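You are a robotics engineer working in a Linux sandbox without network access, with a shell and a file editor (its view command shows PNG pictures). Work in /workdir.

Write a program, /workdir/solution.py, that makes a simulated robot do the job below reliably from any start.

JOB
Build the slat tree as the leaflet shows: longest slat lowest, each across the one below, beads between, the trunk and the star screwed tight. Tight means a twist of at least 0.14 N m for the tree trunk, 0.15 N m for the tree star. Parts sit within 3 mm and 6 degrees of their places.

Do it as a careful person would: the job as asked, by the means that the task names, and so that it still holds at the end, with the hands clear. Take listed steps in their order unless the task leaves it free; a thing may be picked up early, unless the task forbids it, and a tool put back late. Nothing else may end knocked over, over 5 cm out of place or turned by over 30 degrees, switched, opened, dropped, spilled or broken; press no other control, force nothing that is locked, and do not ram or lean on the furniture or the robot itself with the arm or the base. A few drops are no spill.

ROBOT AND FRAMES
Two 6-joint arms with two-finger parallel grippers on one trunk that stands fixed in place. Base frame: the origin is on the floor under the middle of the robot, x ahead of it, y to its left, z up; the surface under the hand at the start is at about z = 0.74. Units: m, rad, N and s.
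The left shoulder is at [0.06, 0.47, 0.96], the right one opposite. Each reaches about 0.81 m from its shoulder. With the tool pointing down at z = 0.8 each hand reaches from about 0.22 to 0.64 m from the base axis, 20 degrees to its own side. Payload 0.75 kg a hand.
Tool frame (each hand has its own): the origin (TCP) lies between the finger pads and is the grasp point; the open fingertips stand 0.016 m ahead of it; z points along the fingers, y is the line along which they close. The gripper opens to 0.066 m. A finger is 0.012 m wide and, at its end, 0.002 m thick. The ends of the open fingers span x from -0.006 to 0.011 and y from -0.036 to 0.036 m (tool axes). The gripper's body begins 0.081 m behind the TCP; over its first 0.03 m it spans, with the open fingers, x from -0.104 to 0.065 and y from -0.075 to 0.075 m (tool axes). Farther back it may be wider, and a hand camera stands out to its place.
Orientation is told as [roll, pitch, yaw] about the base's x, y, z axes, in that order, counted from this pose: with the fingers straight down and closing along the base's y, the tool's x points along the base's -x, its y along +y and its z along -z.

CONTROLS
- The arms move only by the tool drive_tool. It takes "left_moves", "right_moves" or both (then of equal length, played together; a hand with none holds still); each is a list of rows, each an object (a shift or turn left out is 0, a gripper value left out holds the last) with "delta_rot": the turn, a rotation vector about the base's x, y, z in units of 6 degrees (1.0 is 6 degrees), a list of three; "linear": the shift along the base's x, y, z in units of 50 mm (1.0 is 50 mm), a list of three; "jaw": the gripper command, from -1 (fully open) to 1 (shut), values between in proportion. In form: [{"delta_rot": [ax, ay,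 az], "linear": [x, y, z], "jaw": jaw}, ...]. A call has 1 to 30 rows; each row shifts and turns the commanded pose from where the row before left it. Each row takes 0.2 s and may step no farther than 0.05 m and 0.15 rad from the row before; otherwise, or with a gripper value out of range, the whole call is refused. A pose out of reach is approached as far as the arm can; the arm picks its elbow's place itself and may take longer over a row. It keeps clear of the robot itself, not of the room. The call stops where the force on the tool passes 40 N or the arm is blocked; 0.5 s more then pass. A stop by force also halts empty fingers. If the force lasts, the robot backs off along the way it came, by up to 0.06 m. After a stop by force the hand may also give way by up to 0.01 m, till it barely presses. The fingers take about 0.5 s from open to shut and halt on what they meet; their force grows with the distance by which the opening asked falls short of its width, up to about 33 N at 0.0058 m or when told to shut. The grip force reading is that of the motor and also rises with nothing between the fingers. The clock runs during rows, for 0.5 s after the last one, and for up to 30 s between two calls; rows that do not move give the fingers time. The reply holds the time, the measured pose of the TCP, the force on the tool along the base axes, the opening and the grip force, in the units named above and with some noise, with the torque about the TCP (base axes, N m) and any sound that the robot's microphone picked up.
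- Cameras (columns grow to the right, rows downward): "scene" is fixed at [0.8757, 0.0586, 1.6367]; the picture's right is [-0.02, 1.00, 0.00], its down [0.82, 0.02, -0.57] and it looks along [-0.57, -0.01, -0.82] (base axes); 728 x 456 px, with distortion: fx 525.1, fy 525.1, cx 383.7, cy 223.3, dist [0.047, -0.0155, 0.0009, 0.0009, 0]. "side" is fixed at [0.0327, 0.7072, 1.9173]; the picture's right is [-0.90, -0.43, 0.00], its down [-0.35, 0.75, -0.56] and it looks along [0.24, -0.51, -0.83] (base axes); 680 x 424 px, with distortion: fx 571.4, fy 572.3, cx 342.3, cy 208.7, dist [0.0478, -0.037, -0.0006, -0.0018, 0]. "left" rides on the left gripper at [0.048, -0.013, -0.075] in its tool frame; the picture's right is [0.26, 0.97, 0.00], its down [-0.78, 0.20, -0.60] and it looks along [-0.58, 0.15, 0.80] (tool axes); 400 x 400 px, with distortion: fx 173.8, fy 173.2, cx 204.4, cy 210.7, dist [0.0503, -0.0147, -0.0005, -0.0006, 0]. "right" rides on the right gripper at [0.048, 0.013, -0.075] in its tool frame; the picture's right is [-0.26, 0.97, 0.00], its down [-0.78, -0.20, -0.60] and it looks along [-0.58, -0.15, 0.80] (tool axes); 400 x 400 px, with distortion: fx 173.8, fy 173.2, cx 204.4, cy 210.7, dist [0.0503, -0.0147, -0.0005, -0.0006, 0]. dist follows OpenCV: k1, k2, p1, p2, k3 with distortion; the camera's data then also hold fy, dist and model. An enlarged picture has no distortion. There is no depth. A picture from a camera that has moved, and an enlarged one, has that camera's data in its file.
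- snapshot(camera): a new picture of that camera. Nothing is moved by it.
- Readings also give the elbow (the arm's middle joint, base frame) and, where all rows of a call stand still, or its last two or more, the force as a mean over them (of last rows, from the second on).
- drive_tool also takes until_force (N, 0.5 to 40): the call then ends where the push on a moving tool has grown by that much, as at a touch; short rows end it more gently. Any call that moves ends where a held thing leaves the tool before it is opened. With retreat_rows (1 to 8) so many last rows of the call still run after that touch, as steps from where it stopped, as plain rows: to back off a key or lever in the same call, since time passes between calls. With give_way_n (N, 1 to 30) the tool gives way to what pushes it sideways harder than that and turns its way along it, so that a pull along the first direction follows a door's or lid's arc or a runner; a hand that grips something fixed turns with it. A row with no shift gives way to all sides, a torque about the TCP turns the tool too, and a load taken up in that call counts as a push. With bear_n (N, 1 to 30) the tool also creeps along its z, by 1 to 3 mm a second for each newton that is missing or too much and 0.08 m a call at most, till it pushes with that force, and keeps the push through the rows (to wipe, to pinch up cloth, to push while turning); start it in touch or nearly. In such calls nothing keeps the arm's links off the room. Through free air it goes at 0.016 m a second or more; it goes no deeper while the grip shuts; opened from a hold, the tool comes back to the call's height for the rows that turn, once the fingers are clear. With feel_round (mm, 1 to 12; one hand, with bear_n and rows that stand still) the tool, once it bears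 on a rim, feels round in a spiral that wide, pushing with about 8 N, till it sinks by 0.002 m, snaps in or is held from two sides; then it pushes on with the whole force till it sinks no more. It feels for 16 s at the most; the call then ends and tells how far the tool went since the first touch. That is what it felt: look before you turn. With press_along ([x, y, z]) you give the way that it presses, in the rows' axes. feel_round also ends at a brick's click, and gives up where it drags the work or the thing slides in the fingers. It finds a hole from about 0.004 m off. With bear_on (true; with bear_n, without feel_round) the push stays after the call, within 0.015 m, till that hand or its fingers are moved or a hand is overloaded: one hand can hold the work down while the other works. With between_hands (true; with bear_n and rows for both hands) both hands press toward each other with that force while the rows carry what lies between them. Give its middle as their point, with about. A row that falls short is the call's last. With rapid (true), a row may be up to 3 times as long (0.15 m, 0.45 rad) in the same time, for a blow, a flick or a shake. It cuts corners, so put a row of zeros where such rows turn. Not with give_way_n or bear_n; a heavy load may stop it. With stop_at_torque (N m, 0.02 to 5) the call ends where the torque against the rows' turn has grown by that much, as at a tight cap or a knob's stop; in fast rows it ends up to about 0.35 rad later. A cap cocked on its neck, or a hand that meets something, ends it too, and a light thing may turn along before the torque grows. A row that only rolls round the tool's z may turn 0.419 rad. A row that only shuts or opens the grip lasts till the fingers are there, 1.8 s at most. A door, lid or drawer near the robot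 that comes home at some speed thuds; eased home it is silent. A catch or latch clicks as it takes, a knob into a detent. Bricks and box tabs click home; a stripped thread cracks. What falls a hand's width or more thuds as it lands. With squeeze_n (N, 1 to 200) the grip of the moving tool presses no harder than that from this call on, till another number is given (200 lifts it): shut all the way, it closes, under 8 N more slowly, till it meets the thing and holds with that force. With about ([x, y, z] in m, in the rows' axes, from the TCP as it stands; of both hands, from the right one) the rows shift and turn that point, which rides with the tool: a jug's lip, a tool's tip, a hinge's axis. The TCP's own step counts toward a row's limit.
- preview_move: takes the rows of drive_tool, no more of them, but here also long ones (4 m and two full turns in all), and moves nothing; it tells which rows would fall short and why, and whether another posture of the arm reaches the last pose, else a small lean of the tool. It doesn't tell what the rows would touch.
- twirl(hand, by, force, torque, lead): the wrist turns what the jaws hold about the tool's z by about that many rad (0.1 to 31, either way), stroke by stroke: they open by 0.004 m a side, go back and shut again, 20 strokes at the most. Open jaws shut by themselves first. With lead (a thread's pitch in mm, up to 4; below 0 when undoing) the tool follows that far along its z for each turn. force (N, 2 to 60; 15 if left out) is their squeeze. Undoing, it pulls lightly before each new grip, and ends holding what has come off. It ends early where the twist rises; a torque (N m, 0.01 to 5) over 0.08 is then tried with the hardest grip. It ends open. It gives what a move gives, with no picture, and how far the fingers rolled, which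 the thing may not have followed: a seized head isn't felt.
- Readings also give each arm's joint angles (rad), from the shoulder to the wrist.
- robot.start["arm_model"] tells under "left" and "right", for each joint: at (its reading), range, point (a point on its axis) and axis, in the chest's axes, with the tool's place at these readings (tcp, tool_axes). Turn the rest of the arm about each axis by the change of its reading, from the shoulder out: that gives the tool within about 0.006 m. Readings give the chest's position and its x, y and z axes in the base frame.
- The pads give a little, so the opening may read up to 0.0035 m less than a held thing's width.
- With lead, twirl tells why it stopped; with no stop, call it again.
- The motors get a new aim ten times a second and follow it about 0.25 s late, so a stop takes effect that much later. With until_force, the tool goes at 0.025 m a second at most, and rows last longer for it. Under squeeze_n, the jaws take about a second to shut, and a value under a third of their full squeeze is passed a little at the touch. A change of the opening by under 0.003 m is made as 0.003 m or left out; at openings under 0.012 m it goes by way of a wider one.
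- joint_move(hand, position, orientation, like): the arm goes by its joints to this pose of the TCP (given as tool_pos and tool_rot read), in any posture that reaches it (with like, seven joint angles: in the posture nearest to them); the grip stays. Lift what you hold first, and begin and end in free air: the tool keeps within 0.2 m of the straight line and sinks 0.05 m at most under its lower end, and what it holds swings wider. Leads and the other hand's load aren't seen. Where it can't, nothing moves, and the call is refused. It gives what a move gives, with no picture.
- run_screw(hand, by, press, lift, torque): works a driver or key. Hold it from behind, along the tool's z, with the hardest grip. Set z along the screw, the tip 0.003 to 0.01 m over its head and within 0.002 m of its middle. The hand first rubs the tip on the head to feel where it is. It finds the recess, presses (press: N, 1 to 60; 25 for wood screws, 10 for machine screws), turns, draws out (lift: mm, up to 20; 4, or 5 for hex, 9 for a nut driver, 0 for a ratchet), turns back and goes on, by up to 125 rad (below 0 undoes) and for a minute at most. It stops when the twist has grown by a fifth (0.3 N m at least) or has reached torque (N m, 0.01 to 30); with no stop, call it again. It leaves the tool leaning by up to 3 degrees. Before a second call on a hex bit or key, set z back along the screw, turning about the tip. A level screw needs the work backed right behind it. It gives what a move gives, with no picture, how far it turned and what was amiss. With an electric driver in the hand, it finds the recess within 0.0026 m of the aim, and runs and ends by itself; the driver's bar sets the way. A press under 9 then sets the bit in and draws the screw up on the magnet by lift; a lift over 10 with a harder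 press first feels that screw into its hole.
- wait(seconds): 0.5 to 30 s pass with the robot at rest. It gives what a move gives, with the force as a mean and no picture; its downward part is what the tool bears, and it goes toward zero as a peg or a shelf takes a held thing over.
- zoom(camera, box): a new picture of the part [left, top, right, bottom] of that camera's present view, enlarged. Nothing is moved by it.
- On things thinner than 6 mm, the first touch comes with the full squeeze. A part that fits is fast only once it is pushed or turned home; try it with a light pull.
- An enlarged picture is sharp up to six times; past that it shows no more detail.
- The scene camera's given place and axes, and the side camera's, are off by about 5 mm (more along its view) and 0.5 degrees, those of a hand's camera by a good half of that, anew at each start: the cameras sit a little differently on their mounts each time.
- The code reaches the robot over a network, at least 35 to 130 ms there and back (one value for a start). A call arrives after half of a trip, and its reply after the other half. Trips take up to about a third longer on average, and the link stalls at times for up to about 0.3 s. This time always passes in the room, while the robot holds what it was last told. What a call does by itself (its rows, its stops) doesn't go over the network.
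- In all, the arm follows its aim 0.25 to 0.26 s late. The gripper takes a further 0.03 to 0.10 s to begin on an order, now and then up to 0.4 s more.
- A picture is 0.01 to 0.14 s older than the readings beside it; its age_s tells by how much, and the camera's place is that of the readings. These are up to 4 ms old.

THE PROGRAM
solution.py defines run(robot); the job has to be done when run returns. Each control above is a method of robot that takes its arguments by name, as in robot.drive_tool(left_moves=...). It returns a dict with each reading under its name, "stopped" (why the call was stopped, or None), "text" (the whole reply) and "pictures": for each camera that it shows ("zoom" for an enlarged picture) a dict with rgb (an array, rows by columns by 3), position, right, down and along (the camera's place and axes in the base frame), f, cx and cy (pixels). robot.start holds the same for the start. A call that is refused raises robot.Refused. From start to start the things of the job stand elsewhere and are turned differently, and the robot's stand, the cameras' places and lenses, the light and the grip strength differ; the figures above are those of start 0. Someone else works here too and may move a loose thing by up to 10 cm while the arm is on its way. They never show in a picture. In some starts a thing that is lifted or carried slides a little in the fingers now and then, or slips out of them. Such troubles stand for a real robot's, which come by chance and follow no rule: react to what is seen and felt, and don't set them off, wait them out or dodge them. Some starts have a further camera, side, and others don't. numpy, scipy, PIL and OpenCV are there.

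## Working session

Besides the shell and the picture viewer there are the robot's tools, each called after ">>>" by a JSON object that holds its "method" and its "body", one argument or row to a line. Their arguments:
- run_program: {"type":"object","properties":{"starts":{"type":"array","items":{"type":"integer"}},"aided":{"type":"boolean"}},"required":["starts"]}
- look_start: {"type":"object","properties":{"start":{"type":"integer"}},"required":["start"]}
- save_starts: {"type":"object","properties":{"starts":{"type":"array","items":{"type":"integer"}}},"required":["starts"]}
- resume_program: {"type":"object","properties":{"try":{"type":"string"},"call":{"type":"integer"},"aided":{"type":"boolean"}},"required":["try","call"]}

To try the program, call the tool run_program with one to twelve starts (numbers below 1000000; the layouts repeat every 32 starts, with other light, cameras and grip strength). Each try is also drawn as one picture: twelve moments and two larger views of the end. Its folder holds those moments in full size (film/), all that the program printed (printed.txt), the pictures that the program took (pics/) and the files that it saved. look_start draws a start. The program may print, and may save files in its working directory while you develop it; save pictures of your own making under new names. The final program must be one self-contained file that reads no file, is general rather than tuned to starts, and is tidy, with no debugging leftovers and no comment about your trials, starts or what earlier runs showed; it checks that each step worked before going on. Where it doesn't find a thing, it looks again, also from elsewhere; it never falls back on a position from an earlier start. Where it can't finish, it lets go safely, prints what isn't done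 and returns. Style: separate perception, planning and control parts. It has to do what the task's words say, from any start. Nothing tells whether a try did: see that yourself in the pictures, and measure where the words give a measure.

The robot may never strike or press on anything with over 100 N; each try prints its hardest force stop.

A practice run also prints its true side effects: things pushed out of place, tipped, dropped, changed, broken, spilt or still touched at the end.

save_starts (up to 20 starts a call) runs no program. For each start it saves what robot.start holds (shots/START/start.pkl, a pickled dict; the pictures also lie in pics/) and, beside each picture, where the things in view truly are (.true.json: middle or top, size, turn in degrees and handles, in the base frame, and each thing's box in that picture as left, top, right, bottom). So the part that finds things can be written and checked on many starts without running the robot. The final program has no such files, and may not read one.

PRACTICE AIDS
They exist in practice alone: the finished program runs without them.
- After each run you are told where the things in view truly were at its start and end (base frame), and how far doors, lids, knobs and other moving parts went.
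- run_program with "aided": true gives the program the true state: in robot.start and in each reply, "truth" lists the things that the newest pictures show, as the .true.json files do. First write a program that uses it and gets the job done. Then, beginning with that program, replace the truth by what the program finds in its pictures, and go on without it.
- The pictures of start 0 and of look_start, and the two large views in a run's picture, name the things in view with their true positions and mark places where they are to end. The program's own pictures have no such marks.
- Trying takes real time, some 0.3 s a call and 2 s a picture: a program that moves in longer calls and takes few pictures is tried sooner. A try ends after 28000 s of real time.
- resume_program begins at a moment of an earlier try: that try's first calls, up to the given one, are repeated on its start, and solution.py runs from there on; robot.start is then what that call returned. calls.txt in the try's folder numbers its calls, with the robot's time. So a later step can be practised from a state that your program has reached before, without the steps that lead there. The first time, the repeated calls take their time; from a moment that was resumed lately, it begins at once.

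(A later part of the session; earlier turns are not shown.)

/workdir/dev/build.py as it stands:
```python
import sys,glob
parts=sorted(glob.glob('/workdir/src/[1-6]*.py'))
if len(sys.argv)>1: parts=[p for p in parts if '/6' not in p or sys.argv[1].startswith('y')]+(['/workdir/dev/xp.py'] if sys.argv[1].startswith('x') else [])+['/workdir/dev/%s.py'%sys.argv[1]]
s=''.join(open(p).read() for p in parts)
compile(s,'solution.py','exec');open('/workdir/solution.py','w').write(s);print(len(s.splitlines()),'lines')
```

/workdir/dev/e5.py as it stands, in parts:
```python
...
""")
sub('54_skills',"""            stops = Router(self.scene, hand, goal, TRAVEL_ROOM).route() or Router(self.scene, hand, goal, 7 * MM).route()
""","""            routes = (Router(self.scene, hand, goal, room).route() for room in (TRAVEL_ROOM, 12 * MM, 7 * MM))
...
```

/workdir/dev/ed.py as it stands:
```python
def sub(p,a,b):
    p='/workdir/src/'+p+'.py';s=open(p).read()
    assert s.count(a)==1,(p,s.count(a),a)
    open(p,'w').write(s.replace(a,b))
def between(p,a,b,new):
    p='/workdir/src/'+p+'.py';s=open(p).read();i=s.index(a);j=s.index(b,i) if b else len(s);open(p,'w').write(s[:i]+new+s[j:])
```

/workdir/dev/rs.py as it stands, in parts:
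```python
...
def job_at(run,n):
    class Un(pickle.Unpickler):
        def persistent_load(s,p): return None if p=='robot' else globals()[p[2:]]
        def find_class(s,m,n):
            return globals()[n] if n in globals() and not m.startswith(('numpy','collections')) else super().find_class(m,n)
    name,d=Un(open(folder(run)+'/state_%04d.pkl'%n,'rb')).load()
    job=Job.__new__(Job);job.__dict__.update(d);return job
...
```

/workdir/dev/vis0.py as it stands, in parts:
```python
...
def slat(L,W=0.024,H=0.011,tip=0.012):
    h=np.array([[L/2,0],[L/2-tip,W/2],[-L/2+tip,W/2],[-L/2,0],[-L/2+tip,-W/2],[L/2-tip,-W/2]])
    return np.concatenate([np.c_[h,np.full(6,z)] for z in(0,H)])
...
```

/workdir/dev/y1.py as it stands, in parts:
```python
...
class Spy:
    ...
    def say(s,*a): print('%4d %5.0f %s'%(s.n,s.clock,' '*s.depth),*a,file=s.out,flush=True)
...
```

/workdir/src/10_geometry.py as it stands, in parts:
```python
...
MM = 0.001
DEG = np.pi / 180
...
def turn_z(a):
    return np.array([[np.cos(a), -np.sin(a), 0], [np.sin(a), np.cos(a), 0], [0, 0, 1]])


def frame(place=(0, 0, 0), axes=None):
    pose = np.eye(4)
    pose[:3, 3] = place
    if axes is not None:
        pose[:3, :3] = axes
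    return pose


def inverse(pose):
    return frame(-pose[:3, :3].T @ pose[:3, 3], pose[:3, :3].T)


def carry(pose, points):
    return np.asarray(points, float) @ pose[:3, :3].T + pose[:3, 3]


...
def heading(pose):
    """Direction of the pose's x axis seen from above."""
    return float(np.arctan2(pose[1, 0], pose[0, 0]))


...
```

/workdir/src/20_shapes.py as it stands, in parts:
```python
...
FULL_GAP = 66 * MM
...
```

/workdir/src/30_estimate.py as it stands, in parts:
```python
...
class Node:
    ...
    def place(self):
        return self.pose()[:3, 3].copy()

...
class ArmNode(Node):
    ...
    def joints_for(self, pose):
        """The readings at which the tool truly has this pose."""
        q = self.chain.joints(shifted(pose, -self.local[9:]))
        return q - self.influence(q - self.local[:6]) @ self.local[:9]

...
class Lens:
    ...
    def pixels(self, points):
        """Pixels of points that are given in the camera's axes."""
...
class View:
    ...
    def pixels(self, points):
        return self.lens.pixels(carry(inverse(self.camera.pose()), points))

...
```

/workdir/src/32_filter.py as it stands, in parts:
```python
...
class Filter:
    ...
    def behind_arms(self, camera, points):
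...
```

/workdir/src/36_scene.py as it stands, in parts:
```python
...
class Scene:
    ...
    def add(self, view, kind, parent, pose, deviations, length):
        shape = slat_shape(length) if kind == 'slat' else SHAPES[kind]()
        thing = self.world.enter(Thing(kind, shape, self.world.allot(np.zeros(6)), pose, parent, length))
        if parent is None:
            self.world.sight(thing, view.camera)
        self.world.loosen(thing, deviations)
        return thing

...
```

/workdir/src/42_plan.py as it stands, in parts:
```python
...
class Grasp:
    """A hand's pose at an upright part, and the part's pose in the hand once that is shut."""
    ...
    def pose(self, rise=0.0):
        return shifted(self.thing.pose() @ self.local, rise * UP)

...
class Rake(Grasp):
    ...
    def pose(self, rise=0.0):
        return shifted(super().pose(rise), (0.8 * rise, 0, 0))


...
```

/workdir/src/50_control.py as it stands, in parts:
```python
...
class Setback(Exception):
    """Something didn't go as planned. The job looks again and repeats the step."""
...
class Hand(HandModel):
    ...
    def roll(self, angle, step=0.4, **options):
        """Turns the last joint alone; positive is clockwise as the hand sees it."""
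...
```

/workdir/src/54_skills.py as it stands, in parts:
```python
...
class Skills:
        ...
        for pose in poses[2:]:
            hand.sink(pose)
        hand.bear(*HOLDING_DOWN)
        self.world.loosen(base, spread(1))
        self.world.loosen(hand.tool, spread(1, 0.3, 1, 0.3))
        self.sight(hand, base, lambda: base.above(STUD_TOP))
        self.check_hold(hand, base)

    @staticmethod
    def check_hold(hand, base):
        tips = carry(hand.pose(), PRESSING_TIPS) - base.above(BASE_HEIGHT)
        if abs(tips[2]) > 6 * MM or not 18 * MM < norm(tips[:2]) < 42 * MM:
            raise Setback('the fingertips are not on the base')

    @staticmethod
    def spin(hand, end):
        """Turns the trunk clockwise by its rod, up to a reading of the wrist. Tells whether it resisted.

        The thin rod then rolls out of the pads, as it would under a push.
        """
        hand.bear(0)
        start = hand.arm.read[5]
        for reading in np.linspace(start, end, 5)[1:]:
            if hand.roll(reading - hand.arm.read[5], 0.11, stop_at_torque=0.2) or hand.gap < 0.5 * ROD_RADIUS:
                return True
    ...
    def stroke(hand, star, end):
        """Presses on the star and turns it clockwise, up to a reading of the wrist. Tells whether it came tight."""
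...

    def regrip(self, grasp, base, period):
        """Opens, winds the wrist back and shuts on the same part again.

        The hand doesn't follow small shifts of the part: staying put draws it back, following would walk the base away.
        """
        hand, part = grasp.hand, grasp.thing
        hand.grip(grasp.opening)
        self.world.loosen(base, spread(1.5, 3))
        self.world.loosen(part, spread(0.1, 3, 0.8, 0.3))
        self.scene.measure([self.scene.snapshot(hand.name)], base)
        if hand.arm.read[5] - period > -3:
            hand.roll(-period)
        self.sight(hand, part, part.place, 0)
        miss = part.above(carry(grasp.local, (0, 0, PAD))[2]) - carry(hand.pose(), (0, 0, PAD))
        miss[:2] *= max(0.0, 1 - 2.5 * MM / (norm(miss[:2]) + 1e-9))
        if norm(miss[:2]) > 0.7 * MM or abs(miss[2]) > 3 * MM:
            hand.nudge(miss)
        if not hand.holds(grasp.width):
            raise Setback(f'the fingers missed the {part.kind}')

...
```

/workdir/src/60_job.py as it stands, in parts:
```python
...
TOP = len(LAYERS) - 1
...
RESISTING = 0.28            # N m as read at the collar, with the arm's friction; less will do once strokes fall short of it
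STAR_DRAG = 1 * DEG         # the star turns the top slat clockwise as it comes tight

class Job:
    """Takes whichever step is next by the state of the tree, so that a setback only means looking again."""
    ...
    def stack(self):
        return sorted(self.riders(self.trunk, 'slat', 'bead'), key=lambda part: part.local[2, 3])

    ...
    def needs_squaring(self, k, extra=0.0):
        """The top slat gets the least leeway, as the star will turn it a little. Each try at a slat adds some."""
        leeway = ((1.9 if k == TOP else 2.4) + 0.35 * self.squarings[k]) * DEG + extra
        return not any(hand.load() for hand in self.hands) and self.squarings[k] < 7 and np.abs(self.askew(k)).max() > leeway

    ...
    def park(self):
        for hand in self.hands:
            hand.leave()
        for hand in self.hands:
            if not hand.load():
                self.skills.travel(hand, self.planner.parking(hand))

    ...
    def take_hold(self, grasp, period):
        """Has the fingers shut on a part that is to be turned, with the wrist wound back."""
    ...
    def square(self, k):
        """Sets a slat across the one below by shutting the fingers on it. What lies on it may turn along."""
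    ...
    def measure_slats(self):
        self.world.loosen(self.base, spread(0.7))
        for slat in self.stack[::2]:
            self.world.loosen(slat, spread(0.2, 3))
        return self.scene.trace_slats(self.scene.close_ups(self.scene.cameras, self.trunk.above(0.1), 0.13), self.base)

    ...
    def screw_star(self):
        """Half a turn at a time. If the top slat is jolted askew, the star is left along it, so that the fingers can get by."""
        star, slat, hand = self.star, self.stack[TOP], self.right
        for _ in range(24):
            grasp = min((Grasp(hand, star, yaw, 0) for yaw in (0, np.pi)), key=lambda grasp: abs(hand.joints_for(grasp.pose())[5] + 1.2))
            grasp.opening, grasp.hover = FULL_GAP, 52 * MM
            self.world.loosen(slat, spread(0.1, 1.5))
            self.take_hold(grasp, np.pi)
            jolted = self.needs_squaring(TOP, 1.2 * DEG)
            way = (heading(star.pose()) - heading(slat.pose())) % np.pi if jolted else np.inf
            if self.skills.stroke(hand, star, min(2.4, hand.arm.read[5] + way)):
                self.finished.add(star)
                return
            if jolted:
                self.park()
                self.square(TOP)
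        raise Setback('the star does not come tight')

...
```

```bash
cd /workdir/runs; ls 042_start206 042_start206/film; cat ../dev/y1.py | head -120
```

```text
042_start206:
calls.txt
film
film.png
log_00.pkl
log_01.pkl
log_02.pkl
log_03.pkl
log_04.pkl
log_05.pkl
log_06.pkl
log_07.pkl
printed.txt
solution.py
start.pkl
state_0000.pkl
state_0028.pkl
state_0054.pkl
state_0113.pkl
state_0190.pkl
state_0234.pkl
state_0279.pkl
state_0325.pkl
state_0369.pkl
state_0411.pkl
state_0416.pkl
state_0430.pkl
state_0477.pkl
state_0520.pkl
state_0539.pkl
state_0581.pkl
state_0620.pkl
state_0662.pkl
state_0700.pkl
state_0703.pkl
state_0750.pkl
state_0813.pkl
state_0826.pkl
state_0834.pkl
state_0840.pkl
state_0848.pkl
state_0854.pkl
state_0862.pkl
state_0868.pkl
state_0876.pkl
state_0882.pkl
state_0890.pkl
state_0896.pkl
state_0904.pkl
state_0910.pkl
trace.txt

042_start206/film:
00_0s.png
01_54s.png
02_100s.png
03_158s.png
04_256s.png
05_405s.png
06_652s.png
07_777s.png
08_956s.png
09_1178s.png
10_1298s.png
11_1338s.png

# ---- dev wrapper: logging only ----
import pickle,time,traceback,os
np.set_printoptions(precision=1,suppress=True,linewidth=200)
LOG=[];REPLAY=None;STOP=None;RESUME=None;HOOK=None
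import glob,io,sys
if os.path.exists('/workdir/dev/opt.py'): exec(open('/workdir/dev/opt.py').read())
def folder(n):
    a,_,b=str(n).partition('.');return glob.glob('/workdir/runs/%03d_start%s'%(int(a),b or '*'))[0]
class Halt(BaseException): pass
class Spy:
    def __init__(s,r):
        s.r=r;s.start=r.start;s.Refused=r.Refused;s.tag='';s.n=0;s.old=[];s.clock=0;s.depth=0;s.out=open('trace.txt','w');s.truth=None;s.skip=None
        if REPLAY:
            d=folder(REPLAY[0]);s.start=pickle.load(open(d+'/start.pkl','rb'))
            s.old=[e for f in sorted(glob.glob(d+'/log_*.pkl')) for e in pickle.load(open(f,'rb'))];s.old=([None]*(s.old[0]['n']-1)+s.old)[:REPLAY[1]]
    def say(s,*a): print('%4d %5.0f %s'%(s.n,s.clock,' '*s.depth),*a,file=s.out,flush=True)
    def __getattr__(s,n):
        def f(**k):
            if s.n<len(s.old):
                e=s.old[s.n];assert (e['kind']=='pic')==(n in('snapshot','zoom')),(s.n,n)
                r=e['r'] if e['kind']=='move' else dict(pictures={'zoom' if n=='zoom' else k['camera']:e['pic']},truth=e['truth'])
                if s.n==len(s.old)-1: s.say('-- live from here')
            else: r=getattr(s.r,n)(**k)
            s.n+=1;s.clock=r.get('clock',s.clock)
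            if n in('snapshot','zoom'): LOG.append(dict(kind='pic',tag=s.tag,cam=k['camera'],pic=list(r['pictures'].values())[0],truth=r.get('truth'),n=s.n));s.truth=r.get('truth')
            else:
                LOG.append(dict(kind='move',tag=s.tag,call=n,args=k,r={a:b for a,b in r.items() if a!='pictures'},n=s.n))
                odd=[l for l in r['text'].split('\n') if any(w in l.lower() for w in('sound','heard','thud','click','crack','short'))]
                if r['stopped'] or odd: s.say('!!',r['stopped'],odd)
            return r
        return f
def label(x):
    if isinstance(x,Hand): return x.name
    if isinstance(x,Thing): return x.kind+('%d'%round(x.length/MM) if x.length else '')
    if isinstance(x,Grasp): return 'G(%s %s lean%.0f off%.0f c%.2f)'%(x.hand.name,label(x.thing),x.style[1]/DEG,x.style[2]/MM,x.cost)
    if isinstance(x,(float,np.floating)): return '%.3g'%x
    if isinstance(x,(int,str,bool,np.bool_)): return str(x)
    if isinstance(x,np.ndarray) and x.shape==(4,4): return str((x[:3,3]/MM).round().astype(int))
    return ''
NAMES={'tree slat':'slat','barrel bead':'bead','cast stone base':'base','tree trunk':'trunk','tree star':'star','trunk holder':'holder'}
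def instrument(spy,job):
    def wrapm(cls,name,after=None):
        g=getattr(cls,name)
        def f(self,*a,**k):
            spy.say(name,*[l for l in map(label,a) if l]);spy.depth+=1;old=spy.tag;spy.tag=name
            try:
                r=g(self,*a,**k)
                if after: spy.say('=',after(self,a,r))
                return r
            except Setback as e:
                if not hasattr(e,'said'): e.said=1;spy.say('SETBACK',e)
                raise
            finally: spy.depth-=1;spy.tag=old
        setattr(cls,name,f)
    inv=lambda s,a,r:' '.join('%s(%d,%d)'%(label(t),t.credit,len(t.witnesses)) for t in s.world.things)
    for n in 'survey look_again'.split(): wrapm(Job,n,inv)
    for n in 'recover inspect_top check_slats locate_tree place_base set_trunk screw_trunk add_layer square set_star screw_star check_tree clear_hands put_aside'.split():
        if hasattr(Job,n): wrapm(Job,n)
    def wrapq(cls,name,after):
        g=getattr(cls,name)
        def f(self,*a,**k):
            r=g(self,*a,**k);spy.say(name,after(self,a,r));return r
        setattr(cls,name,f)
    wrapm(Skills,'pick',lambda s,a,r:('gap %.1f'%(a[0].hand.gap/MM),'in hand',str((a[0].thing.local[:3,3]-a[0].grip[:3,3])/MM),str(turn_vector(a[0].thing.local[:3,:3]@a[0].grip[:3,:3].T)/DEG)))
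    for n in 'set_down thread hold_down regrip draw'.split(): wrapm(Skills,n)
    wrapm(Skills,'wrench',lambda s,a,r:r)
    wrapq(Skills,'line_up',lambda s,a,r:(r,str(a[0].miss(a[1](0),a[0].load().local[:3,3])/MM)))
    def wraps(name,after):
        g=getattr(Skills,name)
        def f(*a):
            r=g(*a);spy.say(name,after(a,r));return r
        setattr(Skills,name,staticmethod(f))
    wraps('stroke',lambda a,r:(r,a[0].twist,'q6 %.2f'%a[0].arm.read[5],'z %.1f'%(a[1].local[2,3]/MM)))
    wraps('spin',lambda a,r:(r,a[0].twist,'gap %.1f'%(a[0].gap/MM),'z %.1f'%(job.trunk.local[2,3]/MM)))
    wrapq(Hand,'press',lambda s,a,r:'%s %s lag %s z %.1f'%(s.name,a[0]/MM,s.lag/MM,(s.load() or s.tool).place()[2]/MM))
    wrapq(Hand,'roll',lambda s,a,r:'%.2f %s %s q6 %.2f'%(a[0],r,s.twist,s.arm.read[5]))
    wrapq(Scene,'relocate',lambda s,a,r:r)
    wrapq(Skills,'enter',lambda s,a,r:(r,str((a[0].load().place()-a[2].point())/MM)))
    wrapq(Job,'measure_slats',lambda s,a,r:' '.join('%.1f/%.1f'%tuple(-s.askew(k)/DEG) for k in range(2,len(s.stack),2)))
    wrapq(Hand,'holds',lambda s,a,r:(r,s.gap))
    def record(view,sightings):
        W=job.world;e=view.entry
        if e and e['kind']=='pic':
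            e.update(campose=view.camera.pose(),white=view.camera.white,things=[(t.kind,t.length,t.pose()) for t in W.things],tools=[(h.pose(),h.gap) for h in W.hands])
    v0=View.__init__
    def vinit(self,*a): v0(self,*a);self.entry=LOG[-1] if LOG else None
    View.__init__=vinit
    g0=Scene.study
    def study(self,view):
        t0=time.process_time();b=view.camera.pose();S=g0(self,view);d=inverse(b)@view.camera.pose();record(view,S)
        spy.say('. %s%s %.1fmm %.1fdeg'%(view.camera.name[:2],'z' if view.lens.distortion is None else '',norm(d[:3,3])/MM,norm(turn_vector(d[:3,:3]))/DEG),' '.join('%s%d%s'%(t.kind[:2].upper() if q.missing else t.kind[:2],min(9,q.share*10),'' if q.missing else '!' if q.amiss else '' if q.seen else '?') for t,q in S.items() if q.points>=8),'%.1fs'%(time.process_time()-t0))
        return S
    Scene.study=study
    for n in('measure','take_stock'):
        def mk(g):
            def f(self,view,*a):
                r=g(self,view,*a)
                for v in (view if isinstance(view,list) else [view]):
                    if v: record(v,None)
                return r
            return f
        setattr(Scene,n,mk(getattr(Scene,n)))
    p0=Job.attempt
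    def attempt(self,name,step):
        if STOP and STOP in name: raise Halt()
        with open('state_%04d.pkl'%spy.n,'wb') as f: Pk(f).dump((name,job.__dict__))
        def traced():
            try: step()
            except Setback as e:
                if not hasattr(e,'said'): spy.say('SETBACK',e)
                raise
            except Exception: spy.say('CRASH',traceback.format_exc()[-1500:]);print('CRASH');raise
        return p0(self,name,traced)
    Job.attempt=attempt
    r0=Scene.refit
    def refit(self,views,S,thing,slack):
        p=thing.pose();r0(self,views,S,thing,slack);d=inverse(p)@thing.pose()
        if norm(d[:3,3])>1e-6: spy.say('  REFIT',label(thing),'%.1fmm %.1fdeg'%(norm(d[:3,3])/MM,norm(turn_vector(d[:3,:3]))/DEG))
    Scene.refit=refit
```

View /workdir/runs/042_start206/film/09_1178s.png

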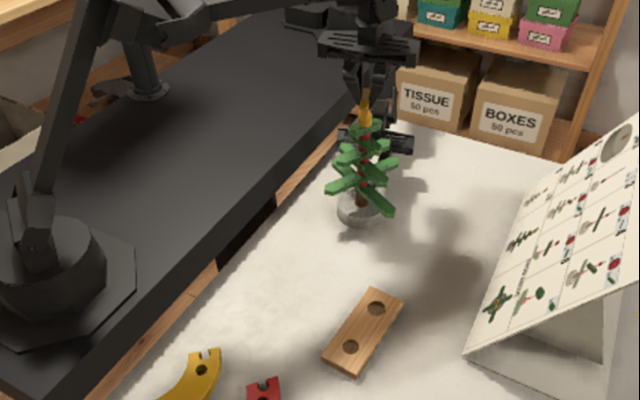

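```bash
cd /workdir; tail -40 dev/y1.py; cat src/50_control*
```

```text
                raise
            except Exception: spy.say('CRASH',traceback.format_exc()[-1500:]);print('CRASH');raise
        return p0(self,name,traced)
    Job.attempt=attempt
    r0=Scene.refit
    def refit(self,views,S,thing,slack):
        p=thing.pose();r0(self,views,S,thing,slack);d=inverse(p)@thing.pose()
        if norm(d[:3,3])>1e-6: spy.say('  REFIT',label(thing),'%.1fmm %.1fdeg'%(norm(d[:3,3])/MM,norm(turn_vector(d[:3,:3]))/DEG))
    Scene.refit=refit
    g1=Filter.update
    def update(self,view,things):
        S=g1(self,view,things)
        if 'refit' in(sys._getframe(1).f_code.co_name,sys._getframe(2).f_code.co_name) and any(q.points>=8 for q in S.values()): spy.say('  again',view.camera.name[:2],' '.join('%s%d%s(%d)'%(t.kind[:2].upper() if q.missing else t.kind[:2],min(9,q.share*10),'!'*(q.amiss and not q.missing),q.merit) for t,q in S.items() if q.points>=8))
        return S
    Filter.update=update
class Pk(pickle.Pickler):
    def persistent_id(s,o):
        if isinstance(o,Spy): return 'robot'
        if isinstance(o,type) and globals().get(o.__name__) is o and o.__module__==__name__: return 'c:'+o.__name__
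def restore(spy,run,n):
    class Un(pickle.Unpickler):
        def persistent_load(s,p): return spy if p=='robot' else globals()[p[2:]]
    name,d=Un(open(folder(run)+'/state_%04d.pkl'%n,'rb')).load()
    job=Job.__new__(Job);job.__dict__.update(d);spy.n=n
    return job
def run(robot):
    spy=Spy(robot);t0=time.time()
    try:
        job=restore(spy,*RESUME) if RESUME else Job(spy)
        instrument(spy,job)
        if HOOK: HOOK(job,spy)
        job.run()
    except Halt: print('halted')
    except Exception: print(traceback.format_exc()[-900:])
    finally:
        print('calls',spy.n,'sim %.0f'%spy.clock,'real %.0f'%(time.time()-t0),'cpu %.0f'%time.process_time())
        LOG[:]=[shrink(e) for e in LOG]
        pickle.dump(spy.start,open('start.pkl','wb'))
        for k in range(0,len(LOG),120): pickle.dump(LOG[k:k+120],open('log_%02d.pkl'%(k//120),'wb'))
def shrink(e): return e


# ======================================================================================
# Control, 1: one arm
# ======================================================================================


class Setback(Exception):
    """Something didn't go as planned. The job looks again and repeats the step."""


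def line(start, end, step):
    """Poses on the straight way between two, without the first, at most a step apart."""
    shift, rotation = end[:3, 3] - start[:3, 3], turn_vector(end[:3, :3] @ start[:3, :3].T)
    count = int(max(1, np.ceil(norm(shift) / step), np.ceil(norm(rotation) / (4 * step))))
    return [frame(start[:3, 3] + k / count * shift, turn(k / count * rotation) @ start[:3, :3]) for k in range(1, count + 1)]


def row(start, end):
    return {'linear': ((end[:3, 3] - start[:3, 3]) / (50 * MM)).tolist(),
            'delta_rot': (turn_vector(end[:3, :3] @ start[:3, :3].T) / (6 * DEG)).tolist()}


STILL = {'linear': [0.0, 0.0, 0.0]}


class Hand(HandModel):
    """Moves one arm. A joint that turns back is first led across the dead band of its friction."""

    SAG = np.array([0, -15, -10, 0, 4, 0]) / 1000
    DRAG = np.array([2.2, 12, 9, 3.5, 5, 2]) / 1000

    def __init__(self, robot, world, name):
        super().__init__(world, name, robot.start)
        self.robot, self.sense = robot, np.zeros(6)
        self.aim = POINTING_DOWN        # the commanded axes
        self.lag = np.zeros(3)          # how far the command lies beyond what the tool presses on
        self.way_out, self.opening = [], FULL_GAP
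        self.twist = self.push = 0.0

    def drive(self, rows, **options):
        """Plays rows. With a stop on torque, tells whether they ended there or twisted a part out of the fingers."""
        for first in range(0, len(rows), 30):
            part = rows[first:first + 30]
            reply = self.robot.drive_tool(**{self.name + '_moves': part}, **options)
            for hand in self.world.hands:
                hand.take_reply(reply)
            self.twist, self.push = float(reply[self.name + '_ft_torque'][2]), float(reply[self.name + '_contact_force'][2])
            for step in part:
                self.aim = turn(6 * DEG * np.array(step.get('delta_rot', (0, 0, 0)))) @ self.aim
            for hand in self.world.hands if reply['stopped'] else ():       # a stop drops both hands' commands
                hand.sense, hand.aim, hand.lag = np.zeros(6), hand.reading[:3, :3], np.zeros(3)
            for hand in self.world.hands:
                load = hand.load()
                if load and hand.gap < 0.4 * HOLDS[load.kind][1]:
                    self.world.forget(load)
                    raise Setback(f'the {load.kind} slipped out of the {hand.name} hand')
            if reply['stopped'] and 'stop_at_torque' in options and ('torque' in reply['stopped'] or self.gap < 2 * MM):
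                return True
            if reply['stopped']:
                raise Setback(f'the {self.name} hand was stopped: {reply["stopped"]}')
        return False

    def command(self, q=None):
        """The pose that has to be commanded for the joints to rest at some readings, or where they are."""
        return self.chain.pose((self.arm.read if q is None else q) + self.SAG + self.DRAG * self.sense)

    def follow(self, path):
        """Takes the joints through a list of readings."""
        rows, last, command = [], self.arm.read, self.command()
        for q in path:
            self.sense, last = np.clip(self.sense + (q - last) / 0.0005, -1, 1), q
            for pose in line(command, self.command(q), 0.036):
                rows.append(row(command, pose))
                command = pose
        self.drive(rows + [STILL] * 2)

    def slide(self, *poses, step=10 * MM):
        ends = (self.pose(),) + poses
        self.follow([self.joints_for(pose) for a, b in zip(ends, poses) for pose in line(a, b, step)])

    def swing(self, stops):
        path = []
        for a, b in zip([self.arm.read] + stops, stops):
            count = int(np.ceil(np.abs((b - a) / [0.08, 0.08, 0.08, 0.12, 0.12, 0.12]).max())) + 2
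            path += [a + (b - a) * (1 - np.cos(k / count * np.pi)) / 2 for k in range(1, count + 1)]
        self.follow(path)

    def nudge(self, shift, step=2.5 * MM):
        """A short straight shift. Only the waist is led, since the other joints keep their sense."""
        across = level(self.arm.read[0] + np.pi / 2)
        sideways, lead = shift @ across, np.zeros(3)
        if abs(sideways) < 0.3 * MM:
            shift = shift - sideways * across
        else:
            lead = (np.sign(sideways) - self.sense[0]) * self.DRAG[0] * self.distance(self.tool.place()) * across
            self.sense[0] = np.sign(sideways)
        count, before = int(np.ceil(norm(shift) / step + 1e-6)), self.arm.read
        self.drive([row(np.eye(4), frame(shift / count + (k == 0) * lead)) for k in range(count)] + [STILL] * 2)
        moved = self.arm.read - before
        self.sense[1:] = np.where(np.abs(moved) > 0.004, np.sign(moved), self.sense)[1:]

    def miss(self, pose, point):
        """How far a point that rides with the tool is from where a pose of the tool would have it."""
        return carry(pose, point) - carry(self.pose(), point)

    def sink(self, pose, point=(0, 0, PAD)):
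        """Nudges down to a pose, again where friction holds the arm short of its height, but not against a stop."""
        for _ in range(3):
            if self.push < 16:
                self.nudge(self.miss(pose, point))
            if self.miss(pose, point)[2] > -1.5 * MM:
                break

    def press(self, shift):
        """Moves the command on against what the tool may touch; the soft joints make that a push."""
        before = self.tool.place()
        self.lag = self.lag + shift
        self.nudge(shift)
        self.lag = self.lag - (self.tool.place() - before)

    def bear(self, depth, slope=0.0):
        """Presses down, and by the slope forward, with the command about so far below the tool."""
        way = slope * unit(self.pose()[:3, 2] * (1, 1, 0)) - UP
        for _ in range(3):
            if abs(depth + self.lag[2]) > 3 * MM:
                self.press(min(depth + self.lag[2], 12 * MM) * way)

    def ease(self):
        lag, self.lag = self.lag, np.zeros(3)
        if norm(lag) > 2 * MM:
            self.nudge(-lag, 5 * MM)

    def grip(self, gap, **options):
        self.drive([{'jaw': float(np.clip(1 - 2 * gap / FULL_GAP, -1, 1))}], **options)

    def holds(self, width, squeeze=200):
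        """Shuts the fingers and tells whether they met something of that width."""
        self.grip(0, squeeze_n=squeeze)
        return max(width - 5 * MM, 0.4 * width) < self.gap < width + 2.5 * MM

    def roll(self, angle, step=0.4, **options):
        """Turns the last joint alone; positive is clockwise as the hand sees it."""
        if norm(turn_vector(self.aim @ self.reading[:3, :3].T)) > 5 * DEG:
            self.aim = self.command()[:3, :3]
        count, before = int(np.ceil(abs(angle) / step)), self.arm.read[5]
        stopped = self.drive([{'delta_rot': (self.aim[:, 2] * angle / count / (6 * DEG)).tolist()}] * count + [STILL], **options)
        self.way_out = [pose @ frame(axes=turn_z(self.arm.read[5] - before)) for pose in self.way_out]
        return stopped

    def leave(self):
        """Lets go of all but a load, and backs out into free air by the way noted on coming in."""
        self.ease()
        if self.way_out:
            if not self.load() and self.gap < self.opening - 3 * MM:
                self.grip(self.opening)
            way, self.way_out = self.way_out, []
            self.slide(*way)
```

```bash
cd /workdir/dev; grep -n "def behind_arms" -A22 ../src/32_filter.py; cat ../src/34_hand.py; cat rs.py
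```

```text
180:    def behind_arms(self, camera, points):
181-        result = np.zeros(len(points), bool)
182-        for hand in self.hands:
183-            if camera.parent is not hand.tool:
184-                balls = hand.body_balls(hand.arm.read)
185-                gaps, along = ray_gaps(camera.place(), points, balls[:, :3])
186-                result |= ((gaps < balls[:, 3]) & (along < 1)).any(1)
187-        return result
188-
189-    def traces(self, view, things):
190-        """The stretches of the things' outlines that a view should show."""
191-        traces = []
192-        for thing in things:
193-            eye = carry(inverse(thing.pose()), view.camera.place())
194-            for piece in thing.shape:
195-                points, normals = outline(view, thing, piece) if piece.paint else ([], [])
196-                if len(points):
197-                    stretches = piece.stretches(points, eye, norm(eye - piece.middle) / view.lens.focal[0])
198-                    traces += [Trace(thing, piece, points[mask], normals[mask], landmark) for mask, landmark in stretches if mask.any()]
199-        if not traces:
200-            return []
201-        ends = np.cumsum([len(trace.points) for trace in traces])
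202-        owners = [(trace.thing, trace.piece, slice(end - len(trace.points), end)) for trace, end in zip(traces, ends)]

class HandModel:
    """What is known of one hand: the arm's errors, the tool, its camera and its fingers."""

    PLAY = spread(0.5, 0.15, 0.5, 0.15)     # what the arm's model leaves unexplained

    def __init__(self, world, name, start):
        chest = frame(start['chest position'], np.array(start['chest axes'], float).T)
        model = start['arm_model'][name]
        self.world, self.name, self.gap = world, name, FULL_GAP
        self.side = 1 if name == 'left' else -1
        self.chain = Chain(model, chest)
        self.arm = world.enter(ArmNode(world.allot(ArmNode.SPREAD), self.chain))
        self.tool = world.enter(Node(world.allot(self.PLAY), np.eye(4), self.arm))
        self.fingers = [Thing('finger', finger_shape(side), None, np.eye(4), self.tool) for side in (-1, 1)]
        self.reading = None
        self.take_reply(start)
        picture = start['pictures'][name]
        mount = inverse(self.reading) @ given_pose(picture)
        self.camera = world.enter(Camera(name, world.allot(spread(2.5, 0.4, 3.5, 0.4)), mount, self.tool, picture))

    def take_reply(self, reply):
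        axes = Rotation.from_euler('xyz', reply[self.name + '_tool_rot']).as_matrix() @ POINTING_DOWN
        reading = frame(reply[self.name + '_tool_pos'], axes)
        if self.reading is not None:
            self.fade_play(inverse(self.reading) @ reading)
        self.reading, self.arm.read, self.gap = reading, self.chain.joints(reading), reply[self.name + '_finger_gap']
        for side, finger in zip((-1, 1), self.fingers):
            finger.local = frame((0, side * self.gap / 2, 0))

    def fade_play(self, step):
        """The farther the tool has gone, the less is left of what was learnt about its play."""
        way = max(0.0, norm(step[:3, 3]) + 0.15 * norm(turn_vector(step[:3, :3])) - 0.7 * MM)
        kept, columns, play = np.exp(-way / 0.12), self.tool.columns, self.tool.local
        self.tool.local = frame(kept * play[:3, 3], turn(kept * turn_vector(play[:3, :3])))
        self.world.covariance[columns] *= kept
        self.world.covariance[:, columns] *= kept
        self.world.loosen(self.tool, self.PLAY * np.sqrt(1 - kept ** 2))

    def body_balls(self, q):
        """Balls (x, y, z, radius) that fill the arm and the hand without its fingers."""
        elbow, wrist, _, _ = self.chain.links(q)
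        share = np.linspace(0, 1, 7)[:, None]
        links = np.vstack([self.chain.shoulder + share * (elbow - self.chain.shoulder), elbow + share * (wrist - elbow)])
        return np.vstack([np.c_[links, np.full(len(links), 45 * MM)], carry_balls(self.arm.true_pose(q), PALM_BALLS)])

    def pose(self):
        return self.tool.pose()

    def joints_for(self, pose):
        return self.arm.joints_for(pose @ inverse(self.tool.local))

    def azimuth(self, point):
        return float(np.arctan2(point[1] - self.chain.shoulder[1], point[0] - self.chain.shoulder[0]))

    def distance(self, point):
        return norm((point - self.chain.shoulder)[:2])

    def load(self):
        return next((thing for thing in self.world.things if thing.parent is self.tool), None)

    def other(self):
        return next(hand for hand in self.world.hands if hand is not self)
"""offline: restore a job's state from a run and get at its logged pictures"""
from lib import *
def folder(n):
    a,_,b=str(n).partition('.');return glob.glob('/workdir/runs/%03d_start%s'%(int(a),b or '*'))[0]
def job_at(run,n):
    class Un(pickle.Unpickler):
        def persistent_load(s,p): return None if p=='robot' else globals()[p[2:]]
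        def find_class(s,m,n):
            return globals()[n] if n in globals() and not m.startswith(('numpy','collections')) else super().find_class(m,n)
    name,d=Un(open(folder(run)+'/state_%04d.pkl'%n,'rb')).load()
    job=Job.__new__(Job);job.__dict__.update(d);return job
def log(run):
    return {e['n']:e for f in sorted(glob.glob(folder(run)+'/log_*.pkl')) for e in pickle.load(open(f,'rb'))}
def view_at(job,L,n):
    m=max(k for k in L if k<n and L[k]['kind']=='move')
    for h in job.hands: h.take_reply(L[m]['r'])
    return View(job.scene.cameras[L[n]['cam']],L[n]['pic'])
```

```bash
cd /workdir/dev; cat > vis.py <<'EOF'
from rs import *
import sys
for r in sys.argv[1:]:
 for d in sorted(glob.glob('../runs/%03d_start*'%int(r))):
  r='%d.%s'%(int(d[8:11]),d.split('start')[1])
  n=[int(l.split()[0]) for l in open(d+'/trace.txt') if l.split()[2:3]==['screw_star']][0]
  job=job_at(r,n);slat=job.stack[10];h=job.right
  pts=carry(slat.pose(),np.array([[x*slat.length/2,0,0.006] for x in(-1,-.7,-.4,.4,.7,1)]))
  out=[]
  for q in(2.4,-0.74):
    h.arm.read=np.r_[h.arm.read[:5],q]
    out+=['%s:%s'%(c,''.join('x' if b else '.' for b in job.world.behind_arms(job.scene.cameras[c],pts))) for c in job.scene.fixed]
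  c=job.left.camera;seen=carry(inverse(c.pose()),slat.place())
  print(r,*out,'left',c.lens.pixels(seen).round(),seen[2].round(2),slat.place().round(2),slat.length)
EOF
python vis.py 41 42
```

```text
41.194 scene:...... side:...... scene:...... side:...... left [150. 377.] 0.15 [ 0.34 -0.04  0.93] 0.065
41.195 scene:...... side:...... scene:...... side:...... left [154. 382.] 0.14 [ 0.32 -0.03  0.93] 0.065
41.196 scene:...... side:...... scene:...... side:...... left [143. 379.] 0.14 [ 0.34 -0.04  0.93] 0.065
41.197 scene:...... side:...... scene:...... side:...... left [153. 379.] 0.14 [ 0.34 -0.08  0.93] 0.065
41.198 scene:xxxxxx side:...... scene:xxxxxx side:...... left [151. 375.] 0.15 [ 0.34 -0.04  0.93] 0.065
41.199 scene:...... side:...... scene:...... side:...... left [149. 378.] 0.14 [ 0.35 -0.05  0.93] 0.065
41.200 scene:...... side:...... scene:...... side:...... left [151. 369.] 0.15 [ 0.34 -0.04  0.93] 0.065
41.201 scene:...... side:...... scene:...... side:...... left [156. 392.] 0.14 [ 0.38 -0.09  0.93] 0.065
41.202 scene:...... side:...... scene:...... side:...... left [156. 375.] 0.14 [ 0.37 -0.06  0.93] 0.065
41.203 scene:...... side:...... scene:...... side:...... left [144. 377.] 0.14 [ 0.34 -0.04  0.93] 0.065
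41.204 scene:...... side:...... scene:...... side:...... left [146. 382.] 0.14 [ 0.34 -0.05  0.93] 0.065
41.216 scene:...... side:...... scene:...... side:...... left [153. 374.] 0.15 [ 0.35 -0.05  0.93] 0.065
42.205 scene:...... side:...... scene:...... side:...... left [152. 379.] 0.14 [ 0.36 -0.06  0.93] 0.065
42.206 scene:...... side:...... scene:...... side:...... left [150. 373.] 0.14 [ 0.33 -0.04  0.93] 0.065
42.207 scene:...... side:...... scene:...... side:...... left [146. 387.] 0.14 [ 0.36 -0.04  0.93] 0.065
42.208 scene:xxxxxx side:...... scene:xxxxxx side:...... left [155. 381.] 0.14 [ 0.32 -0.03  0.93] 0.065
42.209 scene:...... side:xxxxxx scene:...... side:xxxxxx left [143. 384.] 0.14 [ 0.34 -0.04  0.93] 0.065
42.210 scene:...... side:...... scene:...... side:...... left [157. 372.] 0.15 [ 0.32 -0.05  0.93] 0.065
42.211 scene:...... side:...... scene:...... side:...... left [146. 377.] 0.14 [ 0.33 -0.04  0.93] 0.065
42.212 scene:...... side:xx..xx scene:...... side:xxxxxx left [149. 376.] 0.14 [ 0.32 -0.03  0.93] 0.065
42.213 scene:...... side:...... scene:...... side:...... left [150. 377.] 0.14 [ 0.34 -0.04  0.93] 0.065
42.214 scene:...... side:...... scene:...... side:...... left [157. 378.] 0.14 [ 0.32 -0.03  0.93] 0.065
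42.215 scene:...... side:..xxxx scene:...... side:..xxxx left [148. 374.] 0.14 [ 0.37 -0.06  0.93] 0.065
42.229 scene:...... side:...... scene:...... side:...... left [153. 379.] 0.14 [ 0.34 -0.07  0.93] 0.065
```

```bash
cd /workdir/dev; cat > e.py <<'EOF'
from ed import *
between('60_job', '''        """Half a turn at a time. If the top slat''', '''        raise Setback('the star does not come tight')''',
'''        """Half a turn at a time. If the top slat is jolted askew, the star is set along it, so that the fingers can get by."""
        star, slat, hand = self.star, self.stack[TOP], self.right
        for _ in range(24):
            grasp = min((Grasp(hand, star, yaw, 0) for yaw in (0, np.pi)), key=lambda grasp: abs(hand.joints_for(grasp.pose())[5] + 1.2))
            grasp.opening, grasp.hover = FULL_GAP, 52 * MM
            self.take_hold(grasp, np.pi)
            self.measure_slats()
            if self.needs_squaring(TOP, 1.2 * DEG):
                self.squarings[TOP] += 0.5
                self.skills.swivel(hand, star, heading(slat.pose()))
                self.park()
                self.square(TOP)
            elif self.skills.stroke(hand, star, 2.4):
                self.finished.add(star)
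                return
''')
sub('60_job','STAR_DRAG = 1 * DEG         #','STAR_DRAG = 1.5 * DEG       #')
sub('54_skills','''    def regrip(self, grasp, base, period):''','''    @staticmethod
    def swivel(hand, star, yaw):
        """Turns the star along a heading, rather back than on, so that it doesn't come tight."""
        before = hand.arm.read[5]
        back = np.clip(before + 2.9, 0, 2.2)
        hand.roll((heading(star.pose()) - yaw + back) % np.pi - back, 0.11, stop_at_torque=0.2)
        star.local = star.local @ frame(axes=turn_z(before - hand.arm.read[5]))

    def regrip(self, grasp, base, period):''')
EOF
cat ed.py; python e.py; sed -n '/def screw_star/,/def check_tree/p' ../src/60_job.py; cat opt.py; ls; grep -rn "HOOK" opt*.py | head
```

```text
def sub(p,a,b):
    p='/workdir/src/'+p+'.py';s=open(p).read()
    assert s.count(a)==1,(p,s.count(a),a)
    open(p,'w').write(s.replace(a,b))
def between(p,a,b,new):
    p='/workdir/src/'+p+'.py';s=open(p).read();i=s.index(a);j=s.index(b,i) if b else len(s);open(p,'w').write(s[:i]+new+s[j:])
    def screw_star(self):
        """Half a turn at a time. If the top slat is jolted askew, the star is set along it, so that the fingers can get by."""
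        star, slat, hand = self.star, self.stack[TOP], self.right
        for _ in range(24):
            grasp = min((Grasp(hand, star, yaw, 0) for yaw in (0, np.pi)), key=lambda grasp: abs(hand.joints_for(grasp.pose())[5] + 1.2))
            grasp.opening, grasp.hover = FULL_GAP, 52 * MM
            self.take_hold(grasp, np.pi)
            self.measure_slats()
            if self.needs_squaring(TOP, 1.2 * DEG):
                self.squarings[TOP] += 0.5
                self.skills.swivel(hand, star, heading(slat.pose()))
                self.park()
                self.square(TOP)
            elif self.skills.stroke(hand, star, 2.4):
                self.finished.add(star)
                return
        raise Setback('the star does not come tight')

    def check_tree(self):
a.png
aim.py
ang.py
b.png
base0.py
bt.py
build.py
cam0.py
cmp.py
co.py
col.py
col2.py
d1.py
d2.py
drop.py
e.py
e1.py
e2.py
e3.py
e4.py
e5.py
ed.py
en.py
err1.py
ev.py
f.txt
f1.txt
f2.txt
fake.py
fall.sh
fing.py
fing2.py
fitshape.py
fr.py
fr2.py
g1.py
gr.py
hb.py
k1.py
k2.py
kin0.py
lag.py
lag2.py
lag3.py
lag4.py
lag5.py
lag6.py
lay.py
layouts.pkl
lib.py
m0.png
m1.png
m1.txt
m2.png
m2.txt
m3.png
many.py
mont.py
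mover.py
mv.py
noside.py
offline.py
opt.py
opt.tmp
ortho.py
p1.py
pp.py
q.py
r1.py
r2.py
rd.py
rd2.py
rd3.py
reach.py
rod.py
rs.py
ser.py
sh1.py
show.py
sl.py
solution_034.py
solution_039.py
sq.py
src_bak1
src_bak2
src_bak3
src_bak4
src_bak5
src_bak6
src_bak7
src_bak8
src_bak9
st.py
st2.py
surv.sh
sv.py
sw.py
t.py
t1.py
t2.py
t28.py
t3.py
t4.py
t_stray.py
tr.py
tr.sh
trk.py
vis.py
vis0.py
vw.py
wb.py
wb2.py
wb3.py
wb4.py
wb5.py
wb6.py
wb7.py
white.pkl
wr.py
x1.py
x2.py
x3.py
x4.py
x5.py
x6.py
x7.py
x8.py
xp.py
y1.py
yw.py
z.py
z1.txt
z2.txt
zone.py
```

```bash
cd /workdir/dev; cat > opt.py <<'EOF'
def HOOK(job,spy):
    seed=int(abs(spy.start['left_tool_pos'][0])*1e4)+int(abs(spy.start['right_tool_pos'][1])*1e4)
    K=[7,7,6,5,2,99][seed%6];sign=1 if (seed//6)%2 else -1
    st=dict(n=0,on=False)
    s0=Skills.stroke
    def stroke(*a):
        r=s0(*a);st['n']+=1
        if st['n']==K:
            st['on']=True;globals()['STAR_DRAG']=(1.5+sign*5.5)*DEG;spy.say('TEST mis-set',K,sign)
        return r
    Skills.stroke=staticmethod(stroke)
    q0=Job.square
    def square(self,k):
        try: return q0(self,k)
        finally:
            if st['on']:
                st['on']=False;globals()['STAR_DRAG']=1.5*DEG;self.squarings[TOP]=0;spy.say('TEST restored')
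    Job.square=square
EOF
cd ..; python dev/build.py y1; python -c "import solution"
```

```text
2889 lines
```

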